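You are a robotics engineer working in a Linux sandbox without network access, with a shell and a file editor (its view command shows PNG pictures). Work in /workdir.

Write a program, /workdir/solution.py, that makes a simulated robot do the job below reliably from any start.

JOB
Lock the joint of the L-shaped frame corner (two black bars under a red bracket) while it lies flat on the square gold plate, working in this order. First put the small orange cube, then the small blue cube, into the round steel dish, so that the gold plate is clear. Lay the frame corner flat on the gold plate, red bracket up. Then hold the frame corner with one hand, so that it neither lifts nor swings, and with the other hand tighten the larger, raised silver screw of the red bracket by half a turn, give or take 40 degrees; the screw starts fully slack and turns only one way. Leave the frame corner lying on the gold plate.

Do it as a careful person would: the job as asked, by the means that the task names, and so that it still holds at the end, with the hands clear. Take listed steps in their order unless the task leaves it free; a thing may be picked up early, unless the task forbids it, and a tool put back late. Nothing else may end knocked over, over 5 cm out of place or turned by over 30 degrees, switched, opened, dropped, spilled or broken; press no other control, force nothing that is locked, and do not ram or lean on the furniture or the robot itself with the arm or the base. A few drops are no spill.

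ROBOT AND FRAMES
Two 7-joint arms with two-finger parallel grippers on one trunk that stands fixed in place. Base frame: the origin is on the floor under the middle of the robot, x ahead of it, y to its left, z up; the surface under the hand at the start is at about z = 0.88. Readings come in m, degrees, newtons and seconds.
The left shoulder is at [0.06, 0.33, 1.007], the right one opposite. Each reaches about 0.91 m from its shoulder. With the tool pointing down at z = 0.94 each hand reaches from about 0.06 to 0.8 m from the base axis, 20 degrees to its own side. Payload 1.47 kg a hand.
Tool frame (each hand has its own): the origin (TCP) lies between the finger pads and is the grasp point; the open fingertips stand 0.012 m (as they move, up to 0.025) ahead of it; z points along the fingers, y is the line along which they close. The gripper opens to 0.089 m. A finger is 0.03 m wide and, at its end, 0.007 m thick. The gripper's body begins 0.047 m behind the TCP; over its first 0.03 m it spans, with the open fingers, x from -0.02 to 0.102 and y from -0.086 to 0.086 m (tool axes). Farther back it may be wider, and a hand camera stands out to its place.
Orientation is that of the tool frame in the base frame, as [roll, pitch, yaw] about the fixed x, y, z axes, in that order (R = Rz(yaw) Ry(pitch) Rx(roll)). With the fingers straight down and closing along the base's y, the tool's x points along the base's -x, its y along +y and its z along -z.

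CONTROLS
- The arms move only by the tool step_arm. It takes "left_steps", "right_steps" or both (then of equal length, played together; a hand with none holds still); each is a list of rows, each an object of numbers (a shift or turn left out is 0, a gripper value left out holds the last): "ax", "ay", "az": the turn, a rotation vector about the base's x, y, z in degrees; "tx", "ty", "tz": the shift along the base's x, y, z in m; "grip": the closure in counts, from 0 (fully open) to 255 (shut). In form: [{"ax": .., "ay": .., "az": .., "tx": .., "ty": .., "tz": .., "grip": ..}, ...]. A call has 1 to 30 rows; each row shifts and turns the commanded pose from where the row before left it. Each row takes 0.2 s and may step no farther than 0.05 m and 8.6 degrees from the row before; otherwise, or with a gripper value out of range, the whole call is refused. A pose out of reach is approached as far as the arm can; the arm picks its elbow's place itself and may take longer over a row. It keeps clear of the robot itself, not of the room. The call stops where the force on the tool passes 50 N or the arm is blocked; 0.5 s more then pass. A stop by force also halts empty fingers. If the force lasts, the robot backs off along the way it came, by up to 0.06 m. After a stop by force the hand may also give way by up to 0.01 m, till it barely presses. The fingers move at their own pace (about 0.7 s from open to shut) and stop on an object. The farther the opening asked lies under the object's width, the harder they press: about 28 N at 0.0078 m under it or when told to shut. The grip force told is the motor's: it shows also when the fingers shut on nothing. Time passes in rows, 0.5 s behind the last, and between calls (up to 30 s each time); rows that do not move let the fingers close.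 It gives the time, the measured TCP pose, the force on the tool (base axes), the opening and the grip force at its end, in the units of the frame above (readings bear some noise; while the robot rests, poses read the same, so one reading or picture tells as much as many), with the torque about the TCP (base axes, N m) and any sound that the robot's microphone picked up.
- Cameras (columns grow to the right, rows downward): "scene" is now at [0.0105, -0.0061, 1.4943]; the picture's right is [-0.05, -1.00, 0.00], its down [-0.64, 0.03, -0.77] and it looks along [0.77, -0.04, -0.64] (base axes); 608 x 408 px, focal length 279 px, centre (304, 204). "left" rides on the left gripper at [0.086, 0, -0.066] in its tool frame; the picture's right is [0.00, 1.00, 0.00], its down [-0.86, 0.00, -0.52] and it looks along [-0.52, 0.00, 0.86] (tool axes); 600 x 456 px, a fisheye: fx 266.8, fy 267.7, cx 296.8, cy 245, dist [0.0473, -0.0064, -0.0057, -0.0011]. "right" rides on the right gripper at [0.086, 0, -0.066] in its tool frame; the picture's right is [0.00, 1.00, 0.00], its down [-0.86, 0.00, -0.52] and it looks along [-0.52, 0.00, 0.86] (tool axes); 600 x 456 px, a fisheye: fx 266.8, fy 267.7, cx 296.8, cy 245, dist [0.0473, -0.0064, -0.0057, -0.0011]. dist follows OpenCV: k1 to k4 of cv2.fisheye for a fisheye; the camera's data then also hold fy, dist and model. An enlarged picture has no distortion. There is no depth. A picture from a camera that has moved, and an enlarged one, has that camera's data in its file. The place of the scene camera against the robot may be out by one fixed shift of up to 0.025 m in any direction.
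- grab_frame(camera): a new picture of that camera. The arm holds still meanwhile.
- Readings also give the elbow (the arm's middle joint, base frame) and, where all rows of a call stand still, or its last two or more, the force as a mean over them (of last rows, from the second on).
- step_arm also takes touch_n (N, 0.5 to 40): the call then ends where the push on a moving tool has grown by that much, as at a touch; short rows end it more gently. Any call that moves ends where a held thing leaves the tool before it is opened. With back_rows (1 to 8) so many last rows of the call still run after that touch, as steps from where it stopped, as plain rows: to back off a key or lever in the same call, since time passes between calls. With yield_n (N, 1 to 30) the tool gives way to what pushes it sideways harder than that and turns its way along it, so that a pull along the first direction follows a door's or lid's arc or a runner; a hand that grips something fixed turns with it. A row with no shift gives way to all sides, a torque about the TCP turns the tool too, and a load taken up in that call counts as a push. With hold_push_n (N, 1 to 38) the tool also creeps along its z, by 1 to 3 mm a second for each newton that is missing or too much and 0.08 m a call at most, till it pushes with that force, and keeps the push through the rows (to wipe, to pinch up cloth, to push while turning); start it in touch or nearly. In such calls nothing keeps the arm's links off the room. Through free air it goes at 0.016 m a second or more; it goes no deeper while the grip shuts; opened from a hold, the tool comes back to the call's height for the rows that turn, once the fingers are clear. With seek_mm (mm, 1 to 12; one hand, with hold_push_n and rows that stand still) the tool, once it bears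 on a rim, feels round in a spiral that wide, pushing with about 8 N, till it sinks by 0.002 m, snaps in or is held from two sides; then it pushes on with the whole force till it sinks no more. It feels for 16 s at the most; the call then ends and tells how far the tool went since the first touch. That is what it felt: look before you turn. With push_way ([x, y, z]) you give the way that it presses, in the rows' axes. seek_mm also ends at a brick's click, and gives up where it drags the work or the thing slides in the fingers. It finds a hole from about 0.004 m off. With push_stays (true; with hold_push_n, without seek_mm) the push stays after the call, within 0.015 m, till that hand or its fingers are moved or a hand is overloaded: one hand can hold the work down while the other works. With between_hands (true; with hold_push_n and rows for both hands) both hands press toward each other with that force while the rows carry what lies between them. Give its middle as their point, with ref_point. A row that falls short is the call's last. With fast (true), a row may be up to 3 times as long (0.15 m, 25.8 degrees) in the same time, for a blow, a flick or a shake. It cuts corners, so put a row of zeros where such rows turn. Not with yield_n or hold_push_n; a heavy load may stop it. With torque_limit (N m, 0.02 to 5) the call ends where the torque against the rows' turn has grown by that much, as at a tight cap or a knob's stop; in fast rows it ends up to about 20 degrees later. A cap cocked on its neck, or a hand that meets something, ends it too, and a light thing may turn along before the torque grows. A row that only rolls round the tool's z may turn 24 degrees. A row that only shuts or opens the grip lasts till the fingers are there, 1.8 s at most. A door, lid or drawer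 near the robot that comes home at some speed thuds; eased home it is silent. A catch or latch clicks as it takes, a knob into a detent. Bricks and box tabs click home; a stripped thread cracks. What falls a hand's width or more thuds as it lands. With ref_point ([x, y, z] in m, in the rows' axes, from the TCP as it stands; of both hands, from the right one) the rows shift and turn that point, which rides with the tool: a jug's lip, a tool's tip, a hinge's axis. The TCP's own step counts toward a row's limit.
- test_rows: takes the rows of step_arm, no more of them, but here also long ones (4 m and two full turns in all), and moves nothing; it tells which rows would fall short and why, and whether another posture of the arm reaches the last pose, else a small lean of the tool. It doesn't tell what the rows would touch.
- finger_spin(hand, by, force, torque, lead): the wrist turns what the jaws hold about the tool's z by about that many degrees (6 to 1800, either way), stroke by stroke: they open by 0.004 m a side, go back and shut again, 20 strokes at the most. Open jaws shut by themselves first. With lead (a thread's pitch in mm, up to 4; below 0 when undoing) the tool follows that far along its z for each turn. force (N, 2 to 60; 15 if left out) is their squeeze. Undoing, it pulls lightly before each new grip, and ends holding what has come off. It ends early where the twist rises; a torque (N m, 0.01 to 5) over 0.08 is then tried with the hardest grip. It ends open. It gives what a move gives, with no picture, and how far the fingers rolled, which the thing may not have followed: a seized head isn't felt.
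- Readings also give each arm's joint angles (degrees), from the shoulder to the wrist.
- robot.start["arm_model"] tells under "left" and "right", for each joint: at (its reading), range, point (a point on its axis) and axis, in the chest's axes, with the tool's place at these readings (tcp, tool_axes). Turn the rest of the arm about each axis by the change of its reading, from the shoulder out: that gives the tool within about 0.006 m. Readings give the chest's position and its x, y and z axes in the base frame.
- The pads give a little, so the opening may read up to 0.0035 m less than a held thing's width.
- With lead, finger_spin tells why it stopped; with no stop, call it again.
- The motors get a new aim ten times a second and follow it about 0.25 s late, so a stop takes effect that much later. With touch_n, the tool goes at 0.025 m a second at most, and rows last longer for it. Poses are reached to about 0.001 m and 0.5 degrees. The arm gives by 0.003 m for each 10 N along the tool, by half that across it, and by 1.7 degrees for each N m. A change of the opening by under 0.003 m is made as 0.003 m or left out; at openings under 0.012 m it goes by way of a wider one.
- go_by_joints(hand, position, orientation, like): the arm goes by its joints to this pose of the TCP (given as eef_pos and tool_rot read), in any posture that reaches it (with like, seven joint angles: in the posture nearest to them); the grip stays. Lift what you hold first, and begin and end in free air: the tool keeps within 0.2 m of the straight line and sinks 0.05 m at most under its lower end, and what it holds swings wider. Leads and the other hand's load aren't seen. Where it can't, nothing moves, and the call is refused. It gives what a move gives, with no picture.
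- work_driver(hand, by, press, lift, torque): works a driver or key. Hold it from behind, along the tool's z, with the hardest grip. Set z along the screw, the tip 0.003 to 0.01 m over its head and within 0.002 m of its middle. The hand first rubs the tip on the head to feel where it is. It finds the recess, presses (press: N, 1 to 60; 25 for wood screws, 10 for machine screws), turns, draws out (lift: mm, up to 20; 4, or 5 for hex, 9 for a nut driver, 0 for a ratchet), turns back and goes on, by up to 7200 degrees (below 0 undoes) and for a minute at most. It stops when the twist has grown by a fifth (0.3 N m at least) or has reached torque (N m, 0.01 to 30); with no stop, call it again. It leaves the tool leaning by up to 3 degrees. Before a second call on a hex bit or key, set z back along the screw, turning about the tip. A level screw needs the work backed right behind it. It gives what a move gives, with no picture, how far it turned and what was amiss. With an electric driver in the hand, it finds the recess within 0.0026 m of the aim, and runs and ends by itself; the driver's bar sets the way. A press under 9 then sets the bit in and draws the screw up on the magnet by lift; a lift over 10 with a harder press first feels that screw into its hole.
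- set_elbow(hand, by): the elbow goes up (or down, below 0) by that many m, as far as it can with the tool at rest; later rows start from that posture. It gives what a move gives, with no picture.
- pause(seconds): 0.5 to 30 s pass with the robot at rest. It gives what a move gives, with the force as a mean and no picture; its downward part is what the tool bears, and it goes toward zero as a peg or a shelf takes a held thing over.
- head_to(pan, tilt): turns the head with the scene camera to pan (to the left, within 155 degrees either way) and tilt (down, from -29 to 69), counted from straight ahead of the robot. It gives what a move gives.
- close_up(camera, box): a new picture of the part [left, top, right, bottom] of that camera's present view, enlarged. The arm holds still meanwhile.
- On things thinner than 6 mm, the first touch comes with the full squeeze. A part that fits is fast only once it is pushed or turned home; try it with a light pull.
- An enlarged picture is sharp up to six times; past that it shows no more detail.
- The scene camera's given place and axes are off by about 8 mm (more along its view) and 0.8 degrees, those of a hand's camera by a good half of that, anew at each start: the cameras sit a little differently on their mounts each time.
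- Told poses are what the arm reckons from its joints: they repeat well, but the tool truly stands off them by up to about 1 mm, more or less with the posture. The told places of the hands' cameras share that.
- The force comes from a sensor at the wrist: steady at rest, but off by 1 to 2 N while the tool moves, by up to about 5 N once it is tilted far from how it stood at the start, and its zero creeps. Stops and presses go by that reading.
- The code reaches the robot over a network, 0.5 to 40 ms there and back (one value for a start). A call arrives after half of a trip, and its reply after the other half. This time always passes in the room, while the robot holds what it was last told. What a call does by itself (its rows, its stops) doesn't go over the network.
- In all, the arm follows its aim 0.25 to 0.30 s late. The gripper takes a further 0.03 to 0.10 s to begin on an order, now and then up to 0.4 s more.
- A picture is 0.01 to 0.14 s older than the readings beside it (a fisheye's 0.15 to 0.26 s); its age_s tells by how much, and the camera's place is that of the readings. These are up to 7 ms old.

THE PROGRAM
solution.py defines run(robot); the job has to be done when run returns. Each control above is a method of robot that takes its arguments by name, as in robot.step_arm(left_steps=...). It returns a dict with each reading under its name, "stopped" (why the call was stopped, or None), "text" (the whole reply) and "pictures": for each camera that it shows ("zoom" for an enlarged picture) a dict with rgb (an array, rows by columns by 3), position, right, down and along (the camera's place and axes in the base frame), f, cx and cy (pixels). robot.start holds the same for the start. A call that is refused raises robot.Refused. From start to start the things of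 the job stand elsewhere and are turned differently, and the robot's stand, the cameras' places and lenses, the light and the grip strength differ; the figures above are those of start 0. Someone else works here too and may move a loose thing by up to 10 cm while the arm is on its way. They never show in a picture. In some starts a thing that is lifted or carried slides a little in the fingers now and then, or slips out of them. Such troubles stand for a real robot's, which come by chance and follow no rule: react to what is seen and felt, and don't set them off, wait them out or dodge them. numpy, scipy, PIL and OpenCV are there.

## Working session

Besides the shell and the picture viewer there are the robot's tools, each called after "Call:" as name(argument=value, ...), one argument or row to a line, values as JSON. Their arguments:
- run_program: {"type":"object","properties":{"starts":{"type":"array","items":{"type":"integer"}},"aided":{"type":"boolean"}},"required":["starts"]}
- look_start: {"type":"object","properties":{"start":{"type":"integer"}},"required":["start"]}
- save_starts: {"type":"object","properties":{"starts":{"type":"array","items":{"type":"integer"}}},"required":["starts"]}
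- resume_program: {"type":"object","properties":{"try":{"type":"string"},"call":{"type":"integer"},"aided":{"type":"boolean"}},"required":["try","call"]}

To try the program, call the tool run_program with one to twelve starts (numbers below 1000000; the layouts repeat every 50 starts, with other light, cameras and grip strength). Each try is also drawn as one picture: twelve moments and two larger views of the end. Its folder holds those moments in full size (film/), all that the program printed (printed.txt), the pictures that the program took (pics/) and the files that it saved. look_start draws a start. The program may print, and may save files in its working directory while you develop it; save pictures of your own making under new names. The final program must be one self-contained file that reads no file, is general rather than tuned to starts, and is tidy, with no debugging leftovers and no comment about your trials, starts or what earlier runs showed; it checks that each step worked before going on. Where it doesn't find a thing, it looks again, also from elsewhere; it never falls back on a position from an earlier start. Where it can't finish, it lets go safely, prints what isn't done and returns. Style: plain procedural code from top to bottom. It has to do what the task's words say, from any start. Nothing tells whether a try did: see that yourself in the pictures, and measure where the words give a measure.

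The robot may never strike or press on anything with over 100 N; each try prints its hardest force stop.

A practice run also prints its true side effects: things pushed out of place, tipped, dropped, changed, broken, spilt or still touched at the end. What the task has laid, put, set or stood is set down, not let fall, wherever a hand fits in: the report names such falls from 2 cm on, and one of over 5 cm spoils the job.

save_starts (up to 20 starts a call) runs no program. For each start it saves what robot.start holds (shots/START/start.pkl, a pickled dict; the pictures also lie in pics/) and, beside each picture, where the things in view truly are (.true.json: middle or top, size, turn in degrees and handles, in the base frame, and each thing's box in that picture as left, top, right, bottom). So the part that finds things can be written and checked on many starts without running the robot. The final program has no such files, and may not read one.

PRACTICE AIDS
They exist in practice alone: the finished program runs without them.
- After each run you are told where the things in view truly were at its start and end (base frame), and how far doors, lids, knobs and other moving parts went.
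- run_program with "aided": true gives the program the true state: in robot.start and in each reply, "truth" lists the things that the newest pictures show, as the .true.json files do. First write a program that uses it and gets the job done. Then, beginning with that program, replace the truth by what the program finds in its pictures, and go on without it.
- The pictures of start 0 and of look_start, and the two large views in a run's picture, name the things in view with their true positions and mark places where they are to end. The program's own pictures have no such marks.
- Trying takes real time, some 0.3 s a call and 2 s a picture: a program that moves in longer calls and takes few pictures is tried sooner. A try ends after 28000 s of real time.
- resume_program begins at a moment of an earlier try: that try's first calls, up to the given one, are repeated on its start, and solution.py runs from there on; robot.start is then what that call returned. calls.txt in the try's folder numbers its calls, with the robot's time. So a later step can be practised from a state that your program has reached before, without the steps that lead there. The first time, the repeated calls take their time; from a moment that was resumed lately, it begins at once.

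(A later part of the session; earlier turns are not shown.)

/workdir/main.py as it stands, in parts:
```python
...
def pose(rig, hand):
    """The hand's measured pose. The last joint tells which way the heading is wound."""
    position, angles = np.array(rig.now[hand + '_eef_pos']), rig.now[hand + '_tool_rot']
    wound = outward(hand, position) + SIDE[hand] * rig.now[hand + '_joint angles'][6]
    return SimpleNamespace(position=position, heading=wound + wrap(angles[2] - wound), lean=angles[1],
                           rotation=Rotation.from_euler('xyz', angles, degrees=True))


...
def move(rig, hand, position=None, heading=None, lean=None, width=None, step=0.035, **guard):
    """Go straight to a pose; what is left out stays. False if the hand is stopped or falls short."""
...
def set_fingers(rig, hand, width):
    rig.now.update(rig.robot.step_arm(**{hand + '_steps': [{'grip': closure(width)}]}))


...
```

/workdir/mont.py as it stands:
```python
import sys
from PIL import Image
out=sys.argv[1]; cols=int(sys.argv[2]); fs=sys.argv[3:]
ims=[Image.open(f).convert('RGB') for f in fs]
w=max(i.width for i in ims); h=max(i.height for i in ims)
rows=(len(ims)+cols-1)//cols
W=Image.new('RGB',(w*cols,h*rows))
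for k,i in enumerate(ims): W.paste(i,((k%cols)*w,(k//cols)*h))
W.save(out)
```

Call:
resume_program(
  try="011_start7",
  call=148,
  aided=true,
)

```text
start 7: the program ran to its end; ended at 291 s after 43 calls; force stops 0; side effects: frame corner is still touched; corner screw is still touched; picture: runs/014_start7/film.png
truly, at the start (base frame, m): orange test cube middle [0.52, 0.02, 0.891], turned -90.0 degrees; steel parts dish middle [0.723, 0.02, 0.901], turned -174.0 degrees; blue test cube middle [0.48, 0.08, 0.891], turned -90.0 degrees; frame corner middle [0.527, -0.114, 0.889], turned 24.0 degrees; gold build plate top [0.5, 0.05, 0.881], turned -90.0 degrees; gold build plate middle [0.5, 0.05, 0.881], turned -90.0 degrees; spares case latch middle [0.656, -0.28, 0.965], slid to 0.0 (shut 0.0, open 0.026); spares case lid middle [0.716, -0.323, 0.977], turned to -0.0 degrees (shut 0.0, open 96.0)
truly, at the end (base frame, m): orange test cube middle [0.746, 0.009, 0.904], turned -25.0 degrees; steel parts dish middle [0.723, 0.02, 0.901], turned -174.0 degrees; blue test cube middle [0.699, 0.03, 0.904], turned -115.0 degrees; frame corner middle [0.499, 0.049, 0.891], turned 180.0 degrees; gold build plate top [0.5, 0.05, 0.881], turned -90.0 degrees; frame corner screw middle [0.522, 0.08, 0.903], turned to 16.7 degrees (shut 0.0, open 1440.0); gold build plate middle [0.5, 0.05, 0.881], turned -90.0 degrees; spares case latch middle [0.656, -0.28, 0.965], slid to 0.0 (shut 0.0, open 0.026); filament dryer cord middle [0.909, 0.141, 0.891]; glass wash jar middle [0.64, 0.47, 0.925], turned -90.0 degrees; filament dryer dial middle [0.854, 0.33, 0.923], turned to 0.0 degrees (shut 0.0, open 180.0); spares case middle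 [0.714, -0.321, 0.924], turned -125.0 degrees; spares case lid middle [0.716, -0.323, 0.977], turned to -0.0 degrees (shut 0.0, open 96.0)
truly, parts that move: spares case latch slides from 0 (shut) to 26 (open) mm: 0 at the start, 0 to 0 on the way, 0 at the end; spares case lid turns from 0 (shut) to 96 (open) degrees: -0 at the start, -0 to -0 on the way, -0 at the end; frame corner screw turns from 0 (shut) to 1440 (open) degrees: 15.8 at the start, 15.7 to 16.7 on the way, 16.7 at the end; filament dryer dial turns from 0 (shut) to 180 (open) degrees: 0 at the start, 0 to 0 on the way, 0 at the end
open h -0.2 screw 15.8 [0.5209, 0.0807, 0.9273] w 0.0183 0.1 T [0.02, -0.05, 0.0] F [-0.3, -0.1, -0.2] L [-0.3, -1.3, 0.4]
grip h -0.2 screw 15.7 [0.521, 0.0806, 0.9273] w 0.0086 28.0 T [-0.02, -0.04, -0.01] F [-0.2, -0.7, -0.4] L [-0.1, -0.7, 0.2]
slide h -0.2 screw  [0.522, 0.081, 0.927] w 0.0086 27.9 T [0.02, -0.01, 0.01] F [-2.7, -0.8, 0.1] L [2.2, -0.7, 0.3]
slide h -0.1 screw  [0.5227, 0.0814, 0.9269] w 0.0086 28.3 T [0.06, 0.02, 0.03] F [-4.5, -0.9, 0.6] L [3.9, -0.5, 0.3]
slide h 0.0 screw  [0.5237, 0.0818, 0.9272] w 0.0086 28.0 T [0.0, 0.1, -0.01] F [-6.2, -1.1, 0.9] L [5.8, -0.5, 0.6]
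slide h -0.0 screw  [0.5245, 0.0827, 0.9272] w 0.0086 28.1 T [0.03, 0.12, 0.02] F [-7.7, -1.4, 1.2] L [7.0, 0.0, 0.4]
open h 22.4 screw 15.8 [0.5271, 0.0793, 0.9273] w 0.0175 0.2 T [0.04, -0.03, 0.0] F [0.0, -0.2, -0.6] L [-0.3, -1.3, 0.7]
touch h 22.4 screw  [0.5266, 0.0796, 0.9261] w 0.0175 0.1 T [0.03, -0.03, 0.01] F [-0.1, -0.1, -0.1] L [-0.3, -1.4, 0.4]
press h 22.4 screw  [0.5267, 0.0798, 0.9259] w 0.0175 0.0 T [0.02, -0.01, -0.01] F [-0.6, -0.7, 3.6] L [-0.1, -1.2, 0.3]
grip h 22.5 screw 15.8 [0.5261, 0.0809, 0.9257] w 0.0086 27.9 T [0.09, 0.02, -0.04] F [-0.7, 2.2, 2.7] L [0.3, -4.0, 0.3]
turn h 7.3 screw 16.2 [0.5263, 0.0796, 0.9256] w 0.0086 28.2 T [0.09, -0.06, 0.0] F [-0.1, 1.9, 2.1] L [0.0, -3.7, 0.3]
turn h -7.5 screw 16.6 [0.5268, 0.079, 0.9256] w 0.0086 28.2 T [0.06, -0.05, 0.04] F [-1.5, -0.4, 3.2] L [1.0, -1.6, 0.3]
turn h -22.1 screw 16.7 [0.5268, 0.0781, 0.9258] w 0.0086 27.8 T [0.0, -0.04, 0.06] F [-1.6, -1.3, 3.3] L [1.2, -0.5, 0.2]
```

```bash
cd /workdir; ls runs/014_start7/pics | grep png; python3 mont.py /tmp/m1.png 3 runs/014_start7/pics/*zoom.png
```

```text
179_zoom.png
182_left.png
185_zoom.png
187_right.png
190_zoom.png
192_right.png
205_right.png
213_zoom.png
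215_right.png
218_right.png
221_right.png
224_right.png
```

View /tmp/m1.png

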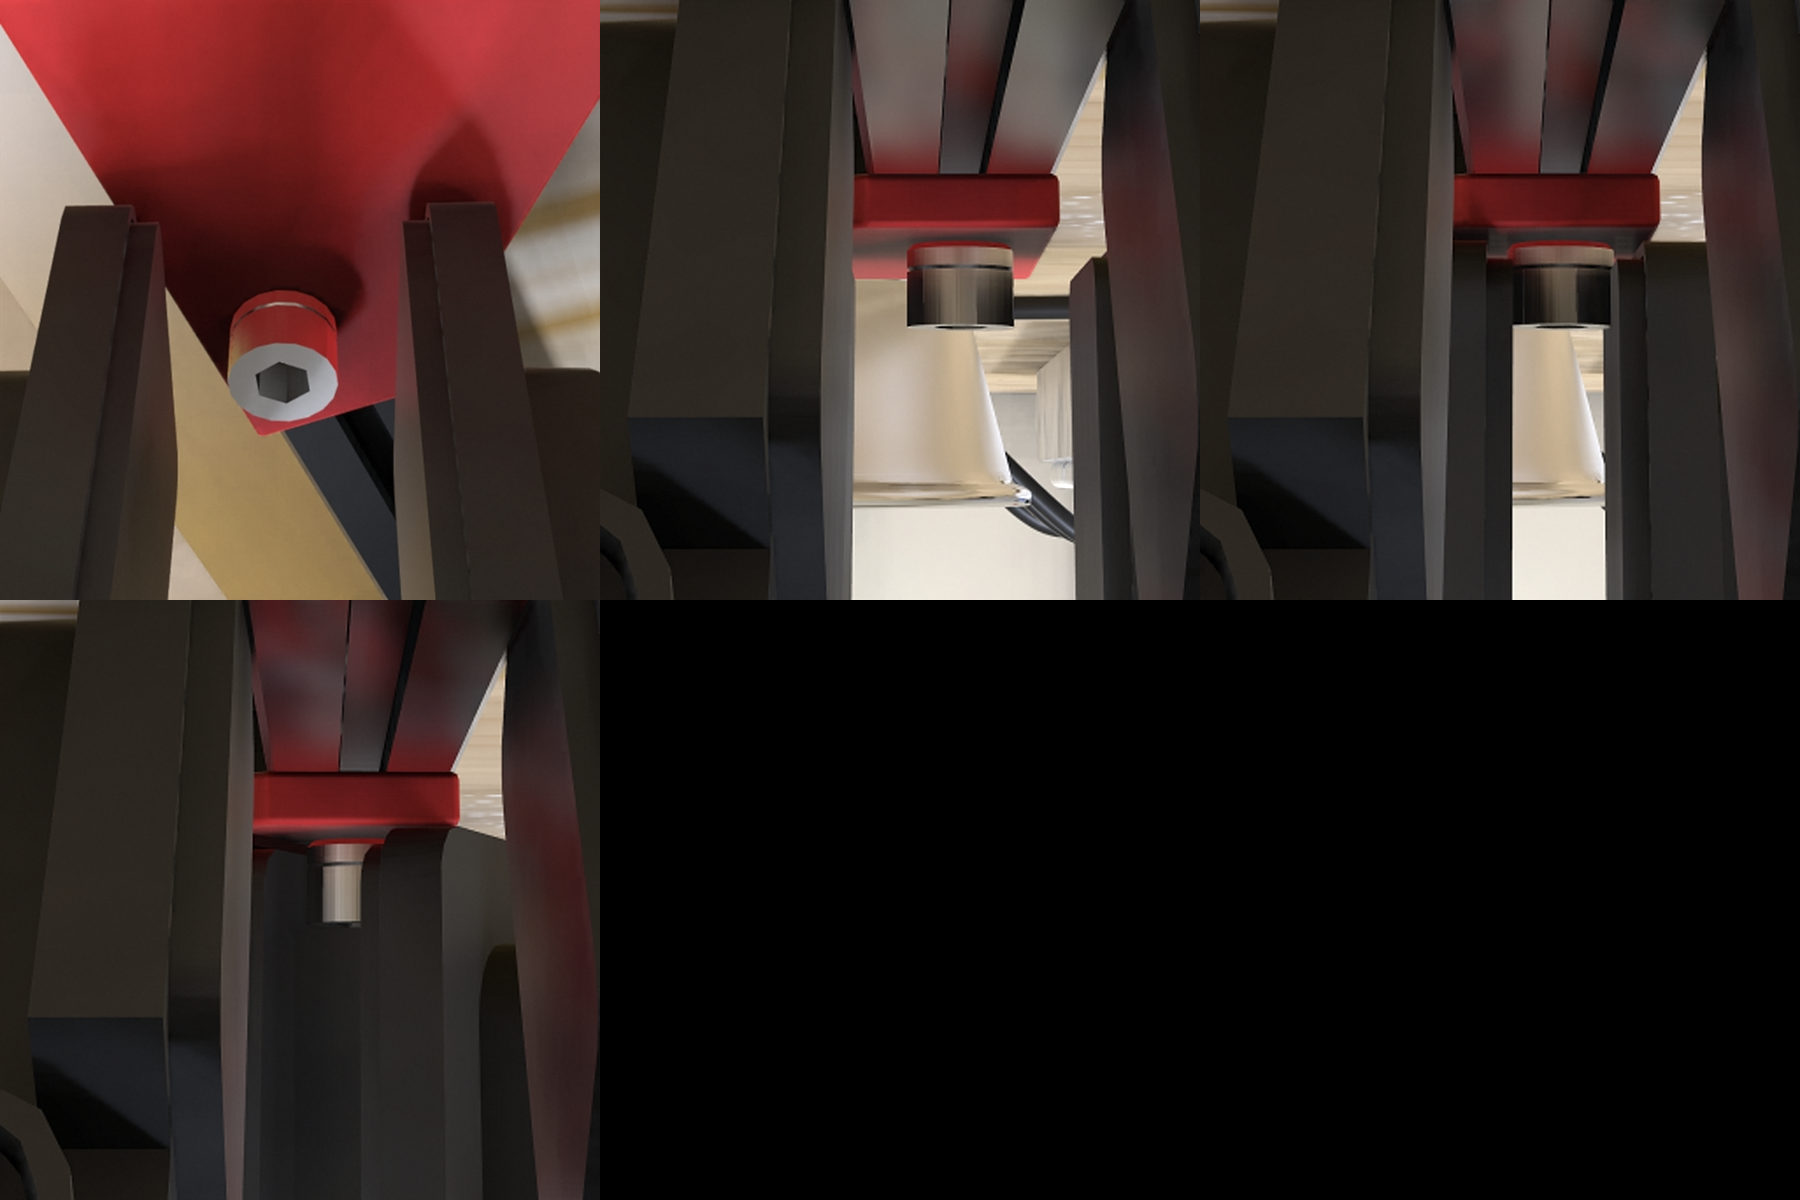

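```bash
cd /workdir; cat > exp3.py <<'EOF'

def run(robot):
    rig = SimpleNamespace(robot=robot, now=dict(robot.start), at={}, mount={}, turned=0)
    rig.now.update(robot.pause(seconds=0.5))
    def ang():
        r=robot.grab_frame(camera='right')
        return [t['now'] for t in r['truth'] if t['name']=='frame corner screw'][0]
    c=pose(rig,'right').position; a=ang()
    for dz in (0.001,0.002,0.003,0.004):
        move(rig,'right',c+(0,0,dz),heading=30); set_fingers(rig,'right',0)
        n=rig.now; out=[n['right_eef_pos'],n['right_gripper_width'],'phi %.0f'%((30+a)%60)]
        for h in (15,0,-15,-30):
            move(rig,'right',heading=h); b=ang(); out.append('%.1f (%.2f)'%(b-a,rig.now['right_torque'][2])); a=b
        set_fingers(rig,'right',0.018); print(dz,*out)
EOF
cat main.py exp3.py > solution.py
```

```text
(no output)
```

Call:
resume_program(
  try="011_start7",
  call=148,
  aided=true,
)

```text
start 7: the program ran to its end; ended at 287 s after 46 calls; force stops 0; side effects: frame corner is still touched; picture: runs/015_start7/film.png
truly, at the start (base frame, m): orange test cube middle [0.52, 0.02, 0.891], turned -90.0 degrees; steel parts dish middle [0.723, 0.02, 0.901], turned -174.0 degrees; blue test cube middle [0.48, 0.08, 0.891], turned -90.0 degrees; frame corner middle [0.527, -0.114, 0.889], turned 24.0 degrees; gold build plate top [0.5, 0.05, 0.881], turned -90.0 degrees; gold build plate middle [0.5, 0.05, 0.881], turned -90.0 degrees; spares case latch middle [0.656, -0.28, 0.965], slid to 0.0 (shut 0.0, open 0.026); spares case lid middle [0.716, -0.323, 0.977], turned to -0.0 degrees (shut 0.0, open 96.0)
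truly, at the end (base frame, m): orange test cube middle [0.746, 0.009, 0.904], turned -25.0 degrees; steel parts dish middle [0.723, 0.02, 0.901], turned -174.0 degrees; blue test cube middle [0.699, 0.03, 0.904], turned -115.0 degrees; frame corner middle [0.499, 0.049, 0.891], turned -180.0 degrees; gold build plate top [0.5, 0.05, 0.881], turned -90.0 degrees; frame corner screw middle [0.521, 0.081, 0.903], turned to 24.5 degrees (shut 0.0, open 1440.0); gold build plate middle [0.5, 0.05, 0.881], turned -90.0 degrees; spares case latch middle [0.656, -0.28, 0.965], slid to 0.0 (shut 0.0, open 0.026); filament dryer cord middle [0.909, 0.141, 0.891]; glass wash jar middle [0.64, 0.47, 0.925], turned -90.0 degrees; filament dryer dial middle [0.854, 0.33, 0.923], turned to 0.0 degrees (shut 0.0, open 180.0); spares case middle [0.714, -0.321, 0.924], turned -125.0 degrees; spares case lid middle [0.716, -0.323, 0.977], turned to -0.0 degrees (shut 0.0, open 96.0)
truly, parts that move: spares case latch slides from 0 (shut) to 26 (open) mm: 0 at the start, 0 to 0 on the way, 0 at the end; spares case lid turns from 0 (shut) to 96 (open) degrees: -0 at the start, -0 to -0 on the way, -0 at the end; frame corner screw turns from 0 (shut) to 1440 (open) degrees: 15.8 at the start, 15.8 to 24.5 on the way, 24.5 at the end; filament dryer dial turns from 0 (shut) to 180 (open) degrees: 0 at the start, 0 to 0 on the way, 0 at the end
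0.001 [0.5208, 0.0806, 0.9275] 0.0086 phi 46 0.0 (0.03) 0.1 (0.04) 0.0 (0.02) 8.5 (0.05)
0.002 [0.5202, 0.081, 0.9316] 0.0 phi 54 0.1 (0.00) 0.0 (0.01) 0.0 (0.00) 0.0 (0.01)
0.003 [0.5213, 0.0801, 0.9302] 0.0086 phi 54 0.0 (0.00) 0.0 (0.00) 0.0 (-0.01) 0.0 (0.00)
0.004 [0.5211, 0.0796, 0.9316] 0.0 phi 54 0.0 (-0.01) 0.0 (0.01) 0.0 (-0.02) 0.0 (0.00)
```

```bash
cd /workdir; cat > exp3.py <<'EOF'

def run(robot):
    rig = SimpleNamespace(robot=robot, now=dict(robot.start), at={}, mount={}, turned=0)
    rig.now.update(robot.pause(seconds=0.5))
    def ang():
        r=robot.grab_frame(camera='right')
        return [t['now'] for t in r['truth'] if t['name']=='frame corner screw'][0]
    def p(t):
        n=rig.now; print(' ',t,n['right_eef_pos'],'w',n['right_gripper_width'],'T',n['right_torque'][2],'F',n['right_wrist_force'],'L',n['left_eef_pos'],n['left_wrist_force'])
    c=pose(rig,'right').position; a=ang()
    for dz in (0.001,0.002,0.0):
        print('dz',dz)
        for k in range(2): move(rig,'right',c+(0,0,dz),heading=30); p('goto')
        set_fingers(rig,'right',0); p('grip phi %.0f'%((30+a)%60))
        for h in (15,0,-15,-30):
            move(rig,'right',heading=h); b=ang(); p('%.1f'%(b-a)); a=b
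        set_fingers(rig,'right',0.018); p('open')
        rig.now.update(robot.pause(seconds=1)); p('pause')
EOF
cat main.py exp3.py > solution.py
```

```text
(no output)
```

Call:
resume_program(
  try="011_start7",
  call=148,
  aided=true,
)

```text
start 7: the program ran to its end; ended at 284 s after 41 calls; force stops 0; side effects: frame corner is still touched; picture: runs/016_start7/film.png
truly, at the start (base frame, m): orange test cube middle [0.52, 0.02, 0.891], turned -90.0 degrees; steel parts dish middle [0.723, 0.02, 0.901], turned -174.0 degrees; blue test cube middle [0.48, 0.08, 0.891], turned -90.0 degrees; frame corner middle [0.527, -0.114, 0.889], turned 24.0 degrees; gold build plate top [0.5, 0.05, 0.881], turned -90.0 degrees; gold build plate middle [0.5, 0.05, 0.881], turned -90.0 degrees; spares case latch middle [0.656, -0.28, 0.965], slid to 0.0 (shut 0.0, open 0.026); spares case lid middle [0.716, -0.323, 0.977], turned to -0.0 degrees (shut 0.0, open 96.0)
truly, at the end (base frame, m): orange test cube middle [0.746, 0.009, 0.904], turned -25.0 degrees; steel parts dish middle [0.723, 0.02, 0.901], turned -174.0 degrees; blue test cube middle [0.699, 0.03, 0.904], turned -115.0 degrees; frame corner middle [0.499, 0.049, 0.891], turned -180.0 degrees; gold build plate top [0.5, 0.05, 0.881], turned -90.0 degrees; frame corner screw middle [0.521, 0.08, 0.904], turned to 64.4 degrees (shut 0.0, open 1440.0); gold build plate middle [0.5, 0.05, 0.881], turned -90.0 degrees; spares case latch middle [0.656, -0.28, 0.965], slid to 0.0 (shut 0.0, open 0.026); filament dryer cord middle [0.909, 0.141, 0.891]; glass wash jar middle [0.64, 0.47, 0.925], turned -90.0 degrees; filament dryer dial middle [0.854, 0.33, 0.923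], turned to 0.0 degrees (shut 0.0, open 180.0); spares case middle [0.714, -0.321, 0.924], turned -125.0 degrees
truly, parts that move: spares case latch slides from 0 (shut) to 26 (open) mm: 0 at the start, 0 to 0 on the way, 0 at the end; spares case lid turns from 0 (shut) to 96 (open) degrees: -0 at the start, -0 to -0 on the way, -0 at the end; frame corner screw turns from 0 (shut) to 1440 (open) degrees: 15.8 at the start, 15.8 to 64.4 on the way, 64.4 at the end; filament dryer dial turns from 0 (shut) to 180 (open) degrees: 0 at the start, 0 to 0 on the way, 0 at the end
0.0 [0.5217, 0.0803, 0.929] w 0.0086 T 0.02 F [-0.3, -0.3, -0.4] L [0.4401, 0.0805, 0.9129] [-0.4, -1.5, 0.4]
  8.5 [0.5221, 0.0801, 0.9288] w 0.0086 T 0.04 F [0.0, 0.0, -0.4] L [0.4403, 0.0804, 0.9128] [-0.5, -1.6, 0.5]
  open [0.5221, 0.0801, 0.9289] w 0.0183 T 0.0 F [-0.1, -0.3, -0.2] L [0.4403, 0.0804, 0.9129] [-0.5, -1.5, 0.5]
  pause [0.5221, 0.0801, 0.9288] w 0.0183 T 0.01 F [0.0, -0.3, -0.2] L [0.4403, 0.0805, 0.9128] [-0.4, -1.4, 0.4]
dz 0.002
  goto [0.5204, 0.0797, 0.9293] w 0.0183 T -0.01 F [0.1, 0.0, -0.3] L [0.4403, 0.0805, 0.9128] [-0.3, -1.5, 0.3]
  goto [0.5215, 0.0805, 0.9287] w 0.0183 T -0.01 F [-0.2, -0.1, -0.6] L [0.4403, 0.0805, 0.9128] [-0.3, -1.4, 0.3]
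  grip phi 54 [0.5216, 0.0804, 0.9299] w 0.0086 T -0.01 F [0.0, -0.5, -0.6] L [0.4403, 0.0805, 0.9129] [-0.7, -1.2, 0.3]
  15.0 [0.5216, 0.0802, 0.9298] w 0.0086 T 0.02 F [0.1, -0.2, -0.4] L [0.4402, 0.0805, 0.9128] [-0.6, -1.6, 0.2]
  14.1 [0.5215, 0.0804, 0.9297] w 0.0086 T 0.04 F [0.9, -0.6, -0.4] L [0.44, 0.0806, 0.9127] [-1.2, -1.0, 0.1]
  2.4 [0.5212, 0.0806, 0.9299] w 0.0086 T 0.02 F [-0.4, -0.9, -0.3] L [0.4404, 0.0806, 0.9129] [0.1, -0.8, 0.3]
  0.0 [0.5213, 0.0803, 0.9298] w 0.0086 T 0.01 F [0.1, -0.5, -0.4] L [0.4403, 0.0804, 0.9128] [-0.2, -1.5, 0.3]
  open [0.5213, 0.0803, 0.9297] w 0.0175 T 0.0 F [0.0, -0.3, -0.5] L [0.4403, 0.0804, 0.9129] [0.0, -1.6, 0.3]
  pause [0.5213, 0.0803, 0.9297] w 0.0175 T 0.0 F [0.1, -0.2, -0.5] L [0.4403, 0.0805, 0.9128] [0.0, -1.6, 0.3]
dz 0.0
  goto [0.5214, 0.0807, 0.9262] w 0.0175 T 0.0 F [0.0, -0.6, -0.6] L [0.4403, 0.0805, 0.9128] [-0.1, -1.6, 0.3]
  goto [0.5212, 0.0807, 0.9278] w 0.0175 T 0.0 F [0.0, -0.3, -0.2] L [0.4403, 0.0805, 0.9128] [-0.1, -1.7, 0.3]
  grip phi 26 [0.5214, 0.0805, 0.9278] w 0.0086 T 0.0 F [0.4, -0.8, -0.3] L [0.4402, 0.0806, 0.9128] [-0.6, -0.9, 0.4]
  0.0 [0.5211, 0.0803, 0.9279] w 0.0086 T 0.01 F [0.9, -0.6, -0.5] L [0.4399, 0.0804, 0.9129] [-1.1, -1.4, 0.4]
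  0.1 [0.5212, 0.0804, 0.9279] w 0.0086 T 0.03 F [0.4, -0.3, -0.1] L [0.4403, 0.0804, 0.9128] [-0.6, -1.1, 0.4]
  8.3 [0.5211, 0.0803, 0.9281] w 0.0086 T 0.03 F [-0.3, -0.5, -0.5] L [0.4403, 0.0805, 0.913] [-0.1, -1.2, 0.2]
  0.1 [0.5211, 0.0807, 0.9279] w 0.0086 T 0.03 F [0.1, 0.2, -0.4] L [0.4402, 0.0805, 0.9128] [-0.5, -1.7, 0.3]
  open [0.521, 0.0805, 0.9279] w 0.0175 T 0.01 F [0.0, -0.2, -0.2] L [0.4403, 0.0804, 0.9128] [-0.4, -1.4, 0.4]
  pause [0.5211, 0.0806, 0.9279] w 0.0175 T 0.0 F [-0.2, -0.4, -0.3] L [0.4403, 0.0805, 0.9128] [-0.3, -1.5, 0.5]
```

```bash
cd /workdir; cat runs/016_start7/printed.txt
```

```text
dz 0.001
  goto [0.5205, 0.081, 0.9276] w 0.0183 T 0.0 F [0.0, -0.2, -0.4] L [0.4403, 0.0805, 0.9129] [-0.2, -1.4, 0.4]
  goto [0.5218, 0.0799, 0.9289] w 0.0183 T 0.0 F [0.0, 0.0, -0.6] L [0.4403, 0.0804, 0.9128] [-0.3, -1.4, 0.4]
  grip phi 46 [0.5217, 0.08, 0.9289] w 0.0086 T 0.0 F [-0.4, 0.3, -0.5] L [0.4404, 0.0804, 0.9129] [-0.1, -1.6, 0.3]
  0.0 [0.522, 0.0802, 0.9288] w 0.0086 T 0.05 F [-0.1, -0.1, -0.3] L [0.4403, 0.0805, 0.9128] [-0.2, -1.4, 0.3]
  0.1 [0.522, 0.0802, 0.9288] w 0.0086 T 0.01 F [0.0, 0.1, -0.1] L [0.4403, 0.0804, 0.9127] [-0.4, -1.8, 0.6]
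  0.0 [0.5217, 0.0803, 0.929] w 0.0086 T 0.02 F [-0.3, -0.3, -0.4] L [0.4401, 0.0805, 0.9129] [-0.4, -1.5, 0.4]
  8.5 [0.5221, 0.0801, 0.9288] w 0.0086 T 0.04 F [0.0, 0.0, -0.4] L [0.4403, 0.0804, 0.9128] [-0.5, -1.6, 0.5]
  open [0.5221, 0.0801, 0.9289] w 0.0183 T 0.0 F [-0.1, -0.3, -0.2] L [0.4403, 0.0804, 0.9129] [-0.5, -1.5, 0.5]
  pause [0.5221, 0.0801, 0.9288] w 0.0183 T 0.01 F [0.0, -0.3, -0.2] L [0.4403, 0.0805, 0.9128] [-0.4, -1.4, 0.4]
dz 0.002
  goto [0.5204, 0.0797, 0.9293] w 0.0183 T -0.01 F [0.1, 0.0, -0.3] L [0.4403, 0.0805, 0.9128] [-0.3, -1.5, 0.3]
  goto [0.5215, 0.0805, 0.9287] w 0.0183 T -0.01 F [-0.2, -0.1, -0.6] L [0.4403, 0.0805, 0.9128] [-0.3, -1.4, 0.3]
  grip phi 54 [0.5216, 0.0804, 0.9299] w 0.0086 T -0.01 F [0.0, -0.5, -0.6] L [0.4403, 0.0805, 0.9129] [-0.7, -1.2, 0.3]
  15.0 [0.5216, 0.0802, 0.9298] w 0.0086 T 0.02 F [0.1, -0.2, -0.4] L [0.4402, 0.0805, 0.9128] [-0.6, -1.6, 0.2]
  14.1 [0.5215, 0.0804, 0.9297] w 0.0086 T 0.04 F [0.9, -0.6, -0.4] L [0.44, 0.0806, 0.9127] [-1.2, -1.0, 0.1]
  2.4 [0.5212, 0.0806, 0.9299] w 0.0086 T 0.02 F [-0.4, -0.9, -0.3] L [0.4404, 0.0806, 0.9129] [0.1, -0.8, 0.3]
  0.0 [0.5213, 0.0803, 0.9298] w 0.0086 T 0.01 F [0.1, -0.5, -0.4] L [0.4403, 0.0804, 0.9128] [-0.2, -1.5, 0.3]
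  open [0.5213, 0.0803, 0.9297] w 0.0175 T 0.0 F [0.0, -0.3, -0.5] L [0.4403, 0.0804, 0.9129] [0.0, -1.6, 0.3]
  pause [0.5213, 0.0803, 0.9297] w 0.0175 T 0.0 F [0.1, -0.2, -0.5] L [0.4403, 0.0805, 0.9128] [0.0, -1.6, 0.3]
dz 0.0
  goto [0.5214, 0.0807, 0.9262] w 0.0175 T 0.0 F [0.0, -0.6, -0.6] L [0.4403, 0.0805, 0.9128] [-0.1, -1.6, 0.3]
  goto [0.5212, 0.0807, 0.9278] w 0.0175 T 0.0 F [0.0, -0.3, -0.2] L [0.4403, 0.0805, 0.9128] [-0.1, -1.7, 0.3]
  grip phi 26 [0.5214, 0.0805, 0.9278] w 0.0086 T 0.0 F [0.4, -0.8, -0.3] L [0.4402, 0.0806, 0.9128] [-0.6, -0.9, 0.4]
  0.0 [0.5211, 0.0803, 0.9279] w 0.0086 T 0.01 F [0.9, -0.6, -0.5] L [0.4399, 0.0804, 0.9129] [-1.1, -1.4, 0.4]
  0.1 [0.5212, 0.0804, 0.9279] w 0.0086 T 0.03 F [0.4, -0.3, -0.1] L [0.4403, 0.0804, 0.9128] [-0.6, -1.1, 0.4]
  8.3 [0.5211, 0.0803, 0.9281] w 0.0086 T 0.03 F [-0.3, -0.5, -0.5] L [0.4403, 0.0805, 0.913] [-0.1, -1.2, 0.2]
  0.1 [0.5211, 0.0807, 0.9279] w 0.0086 T 0.03 F [0.1, 0.2, -0.4] L [0.4402, 0.0805, 0.9128] [-0.5, -1.7, 0.3]
  open [0.521, 0.0805, 0.9279] w 0.0175 T 0.01 F [0.0, -0.2, -0.2] L [0.4403, 0.0804, 0.9128] [-0.4, -1.4, 0.4]
  pause [0.5211, 0.0806, 0.9279] w 0.0175 T 0.0 F [-0.2, -0.4, -0.3] L [0.4403, 0.0805, 0.9128] [-0.3, -1.5, 0.5]
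```

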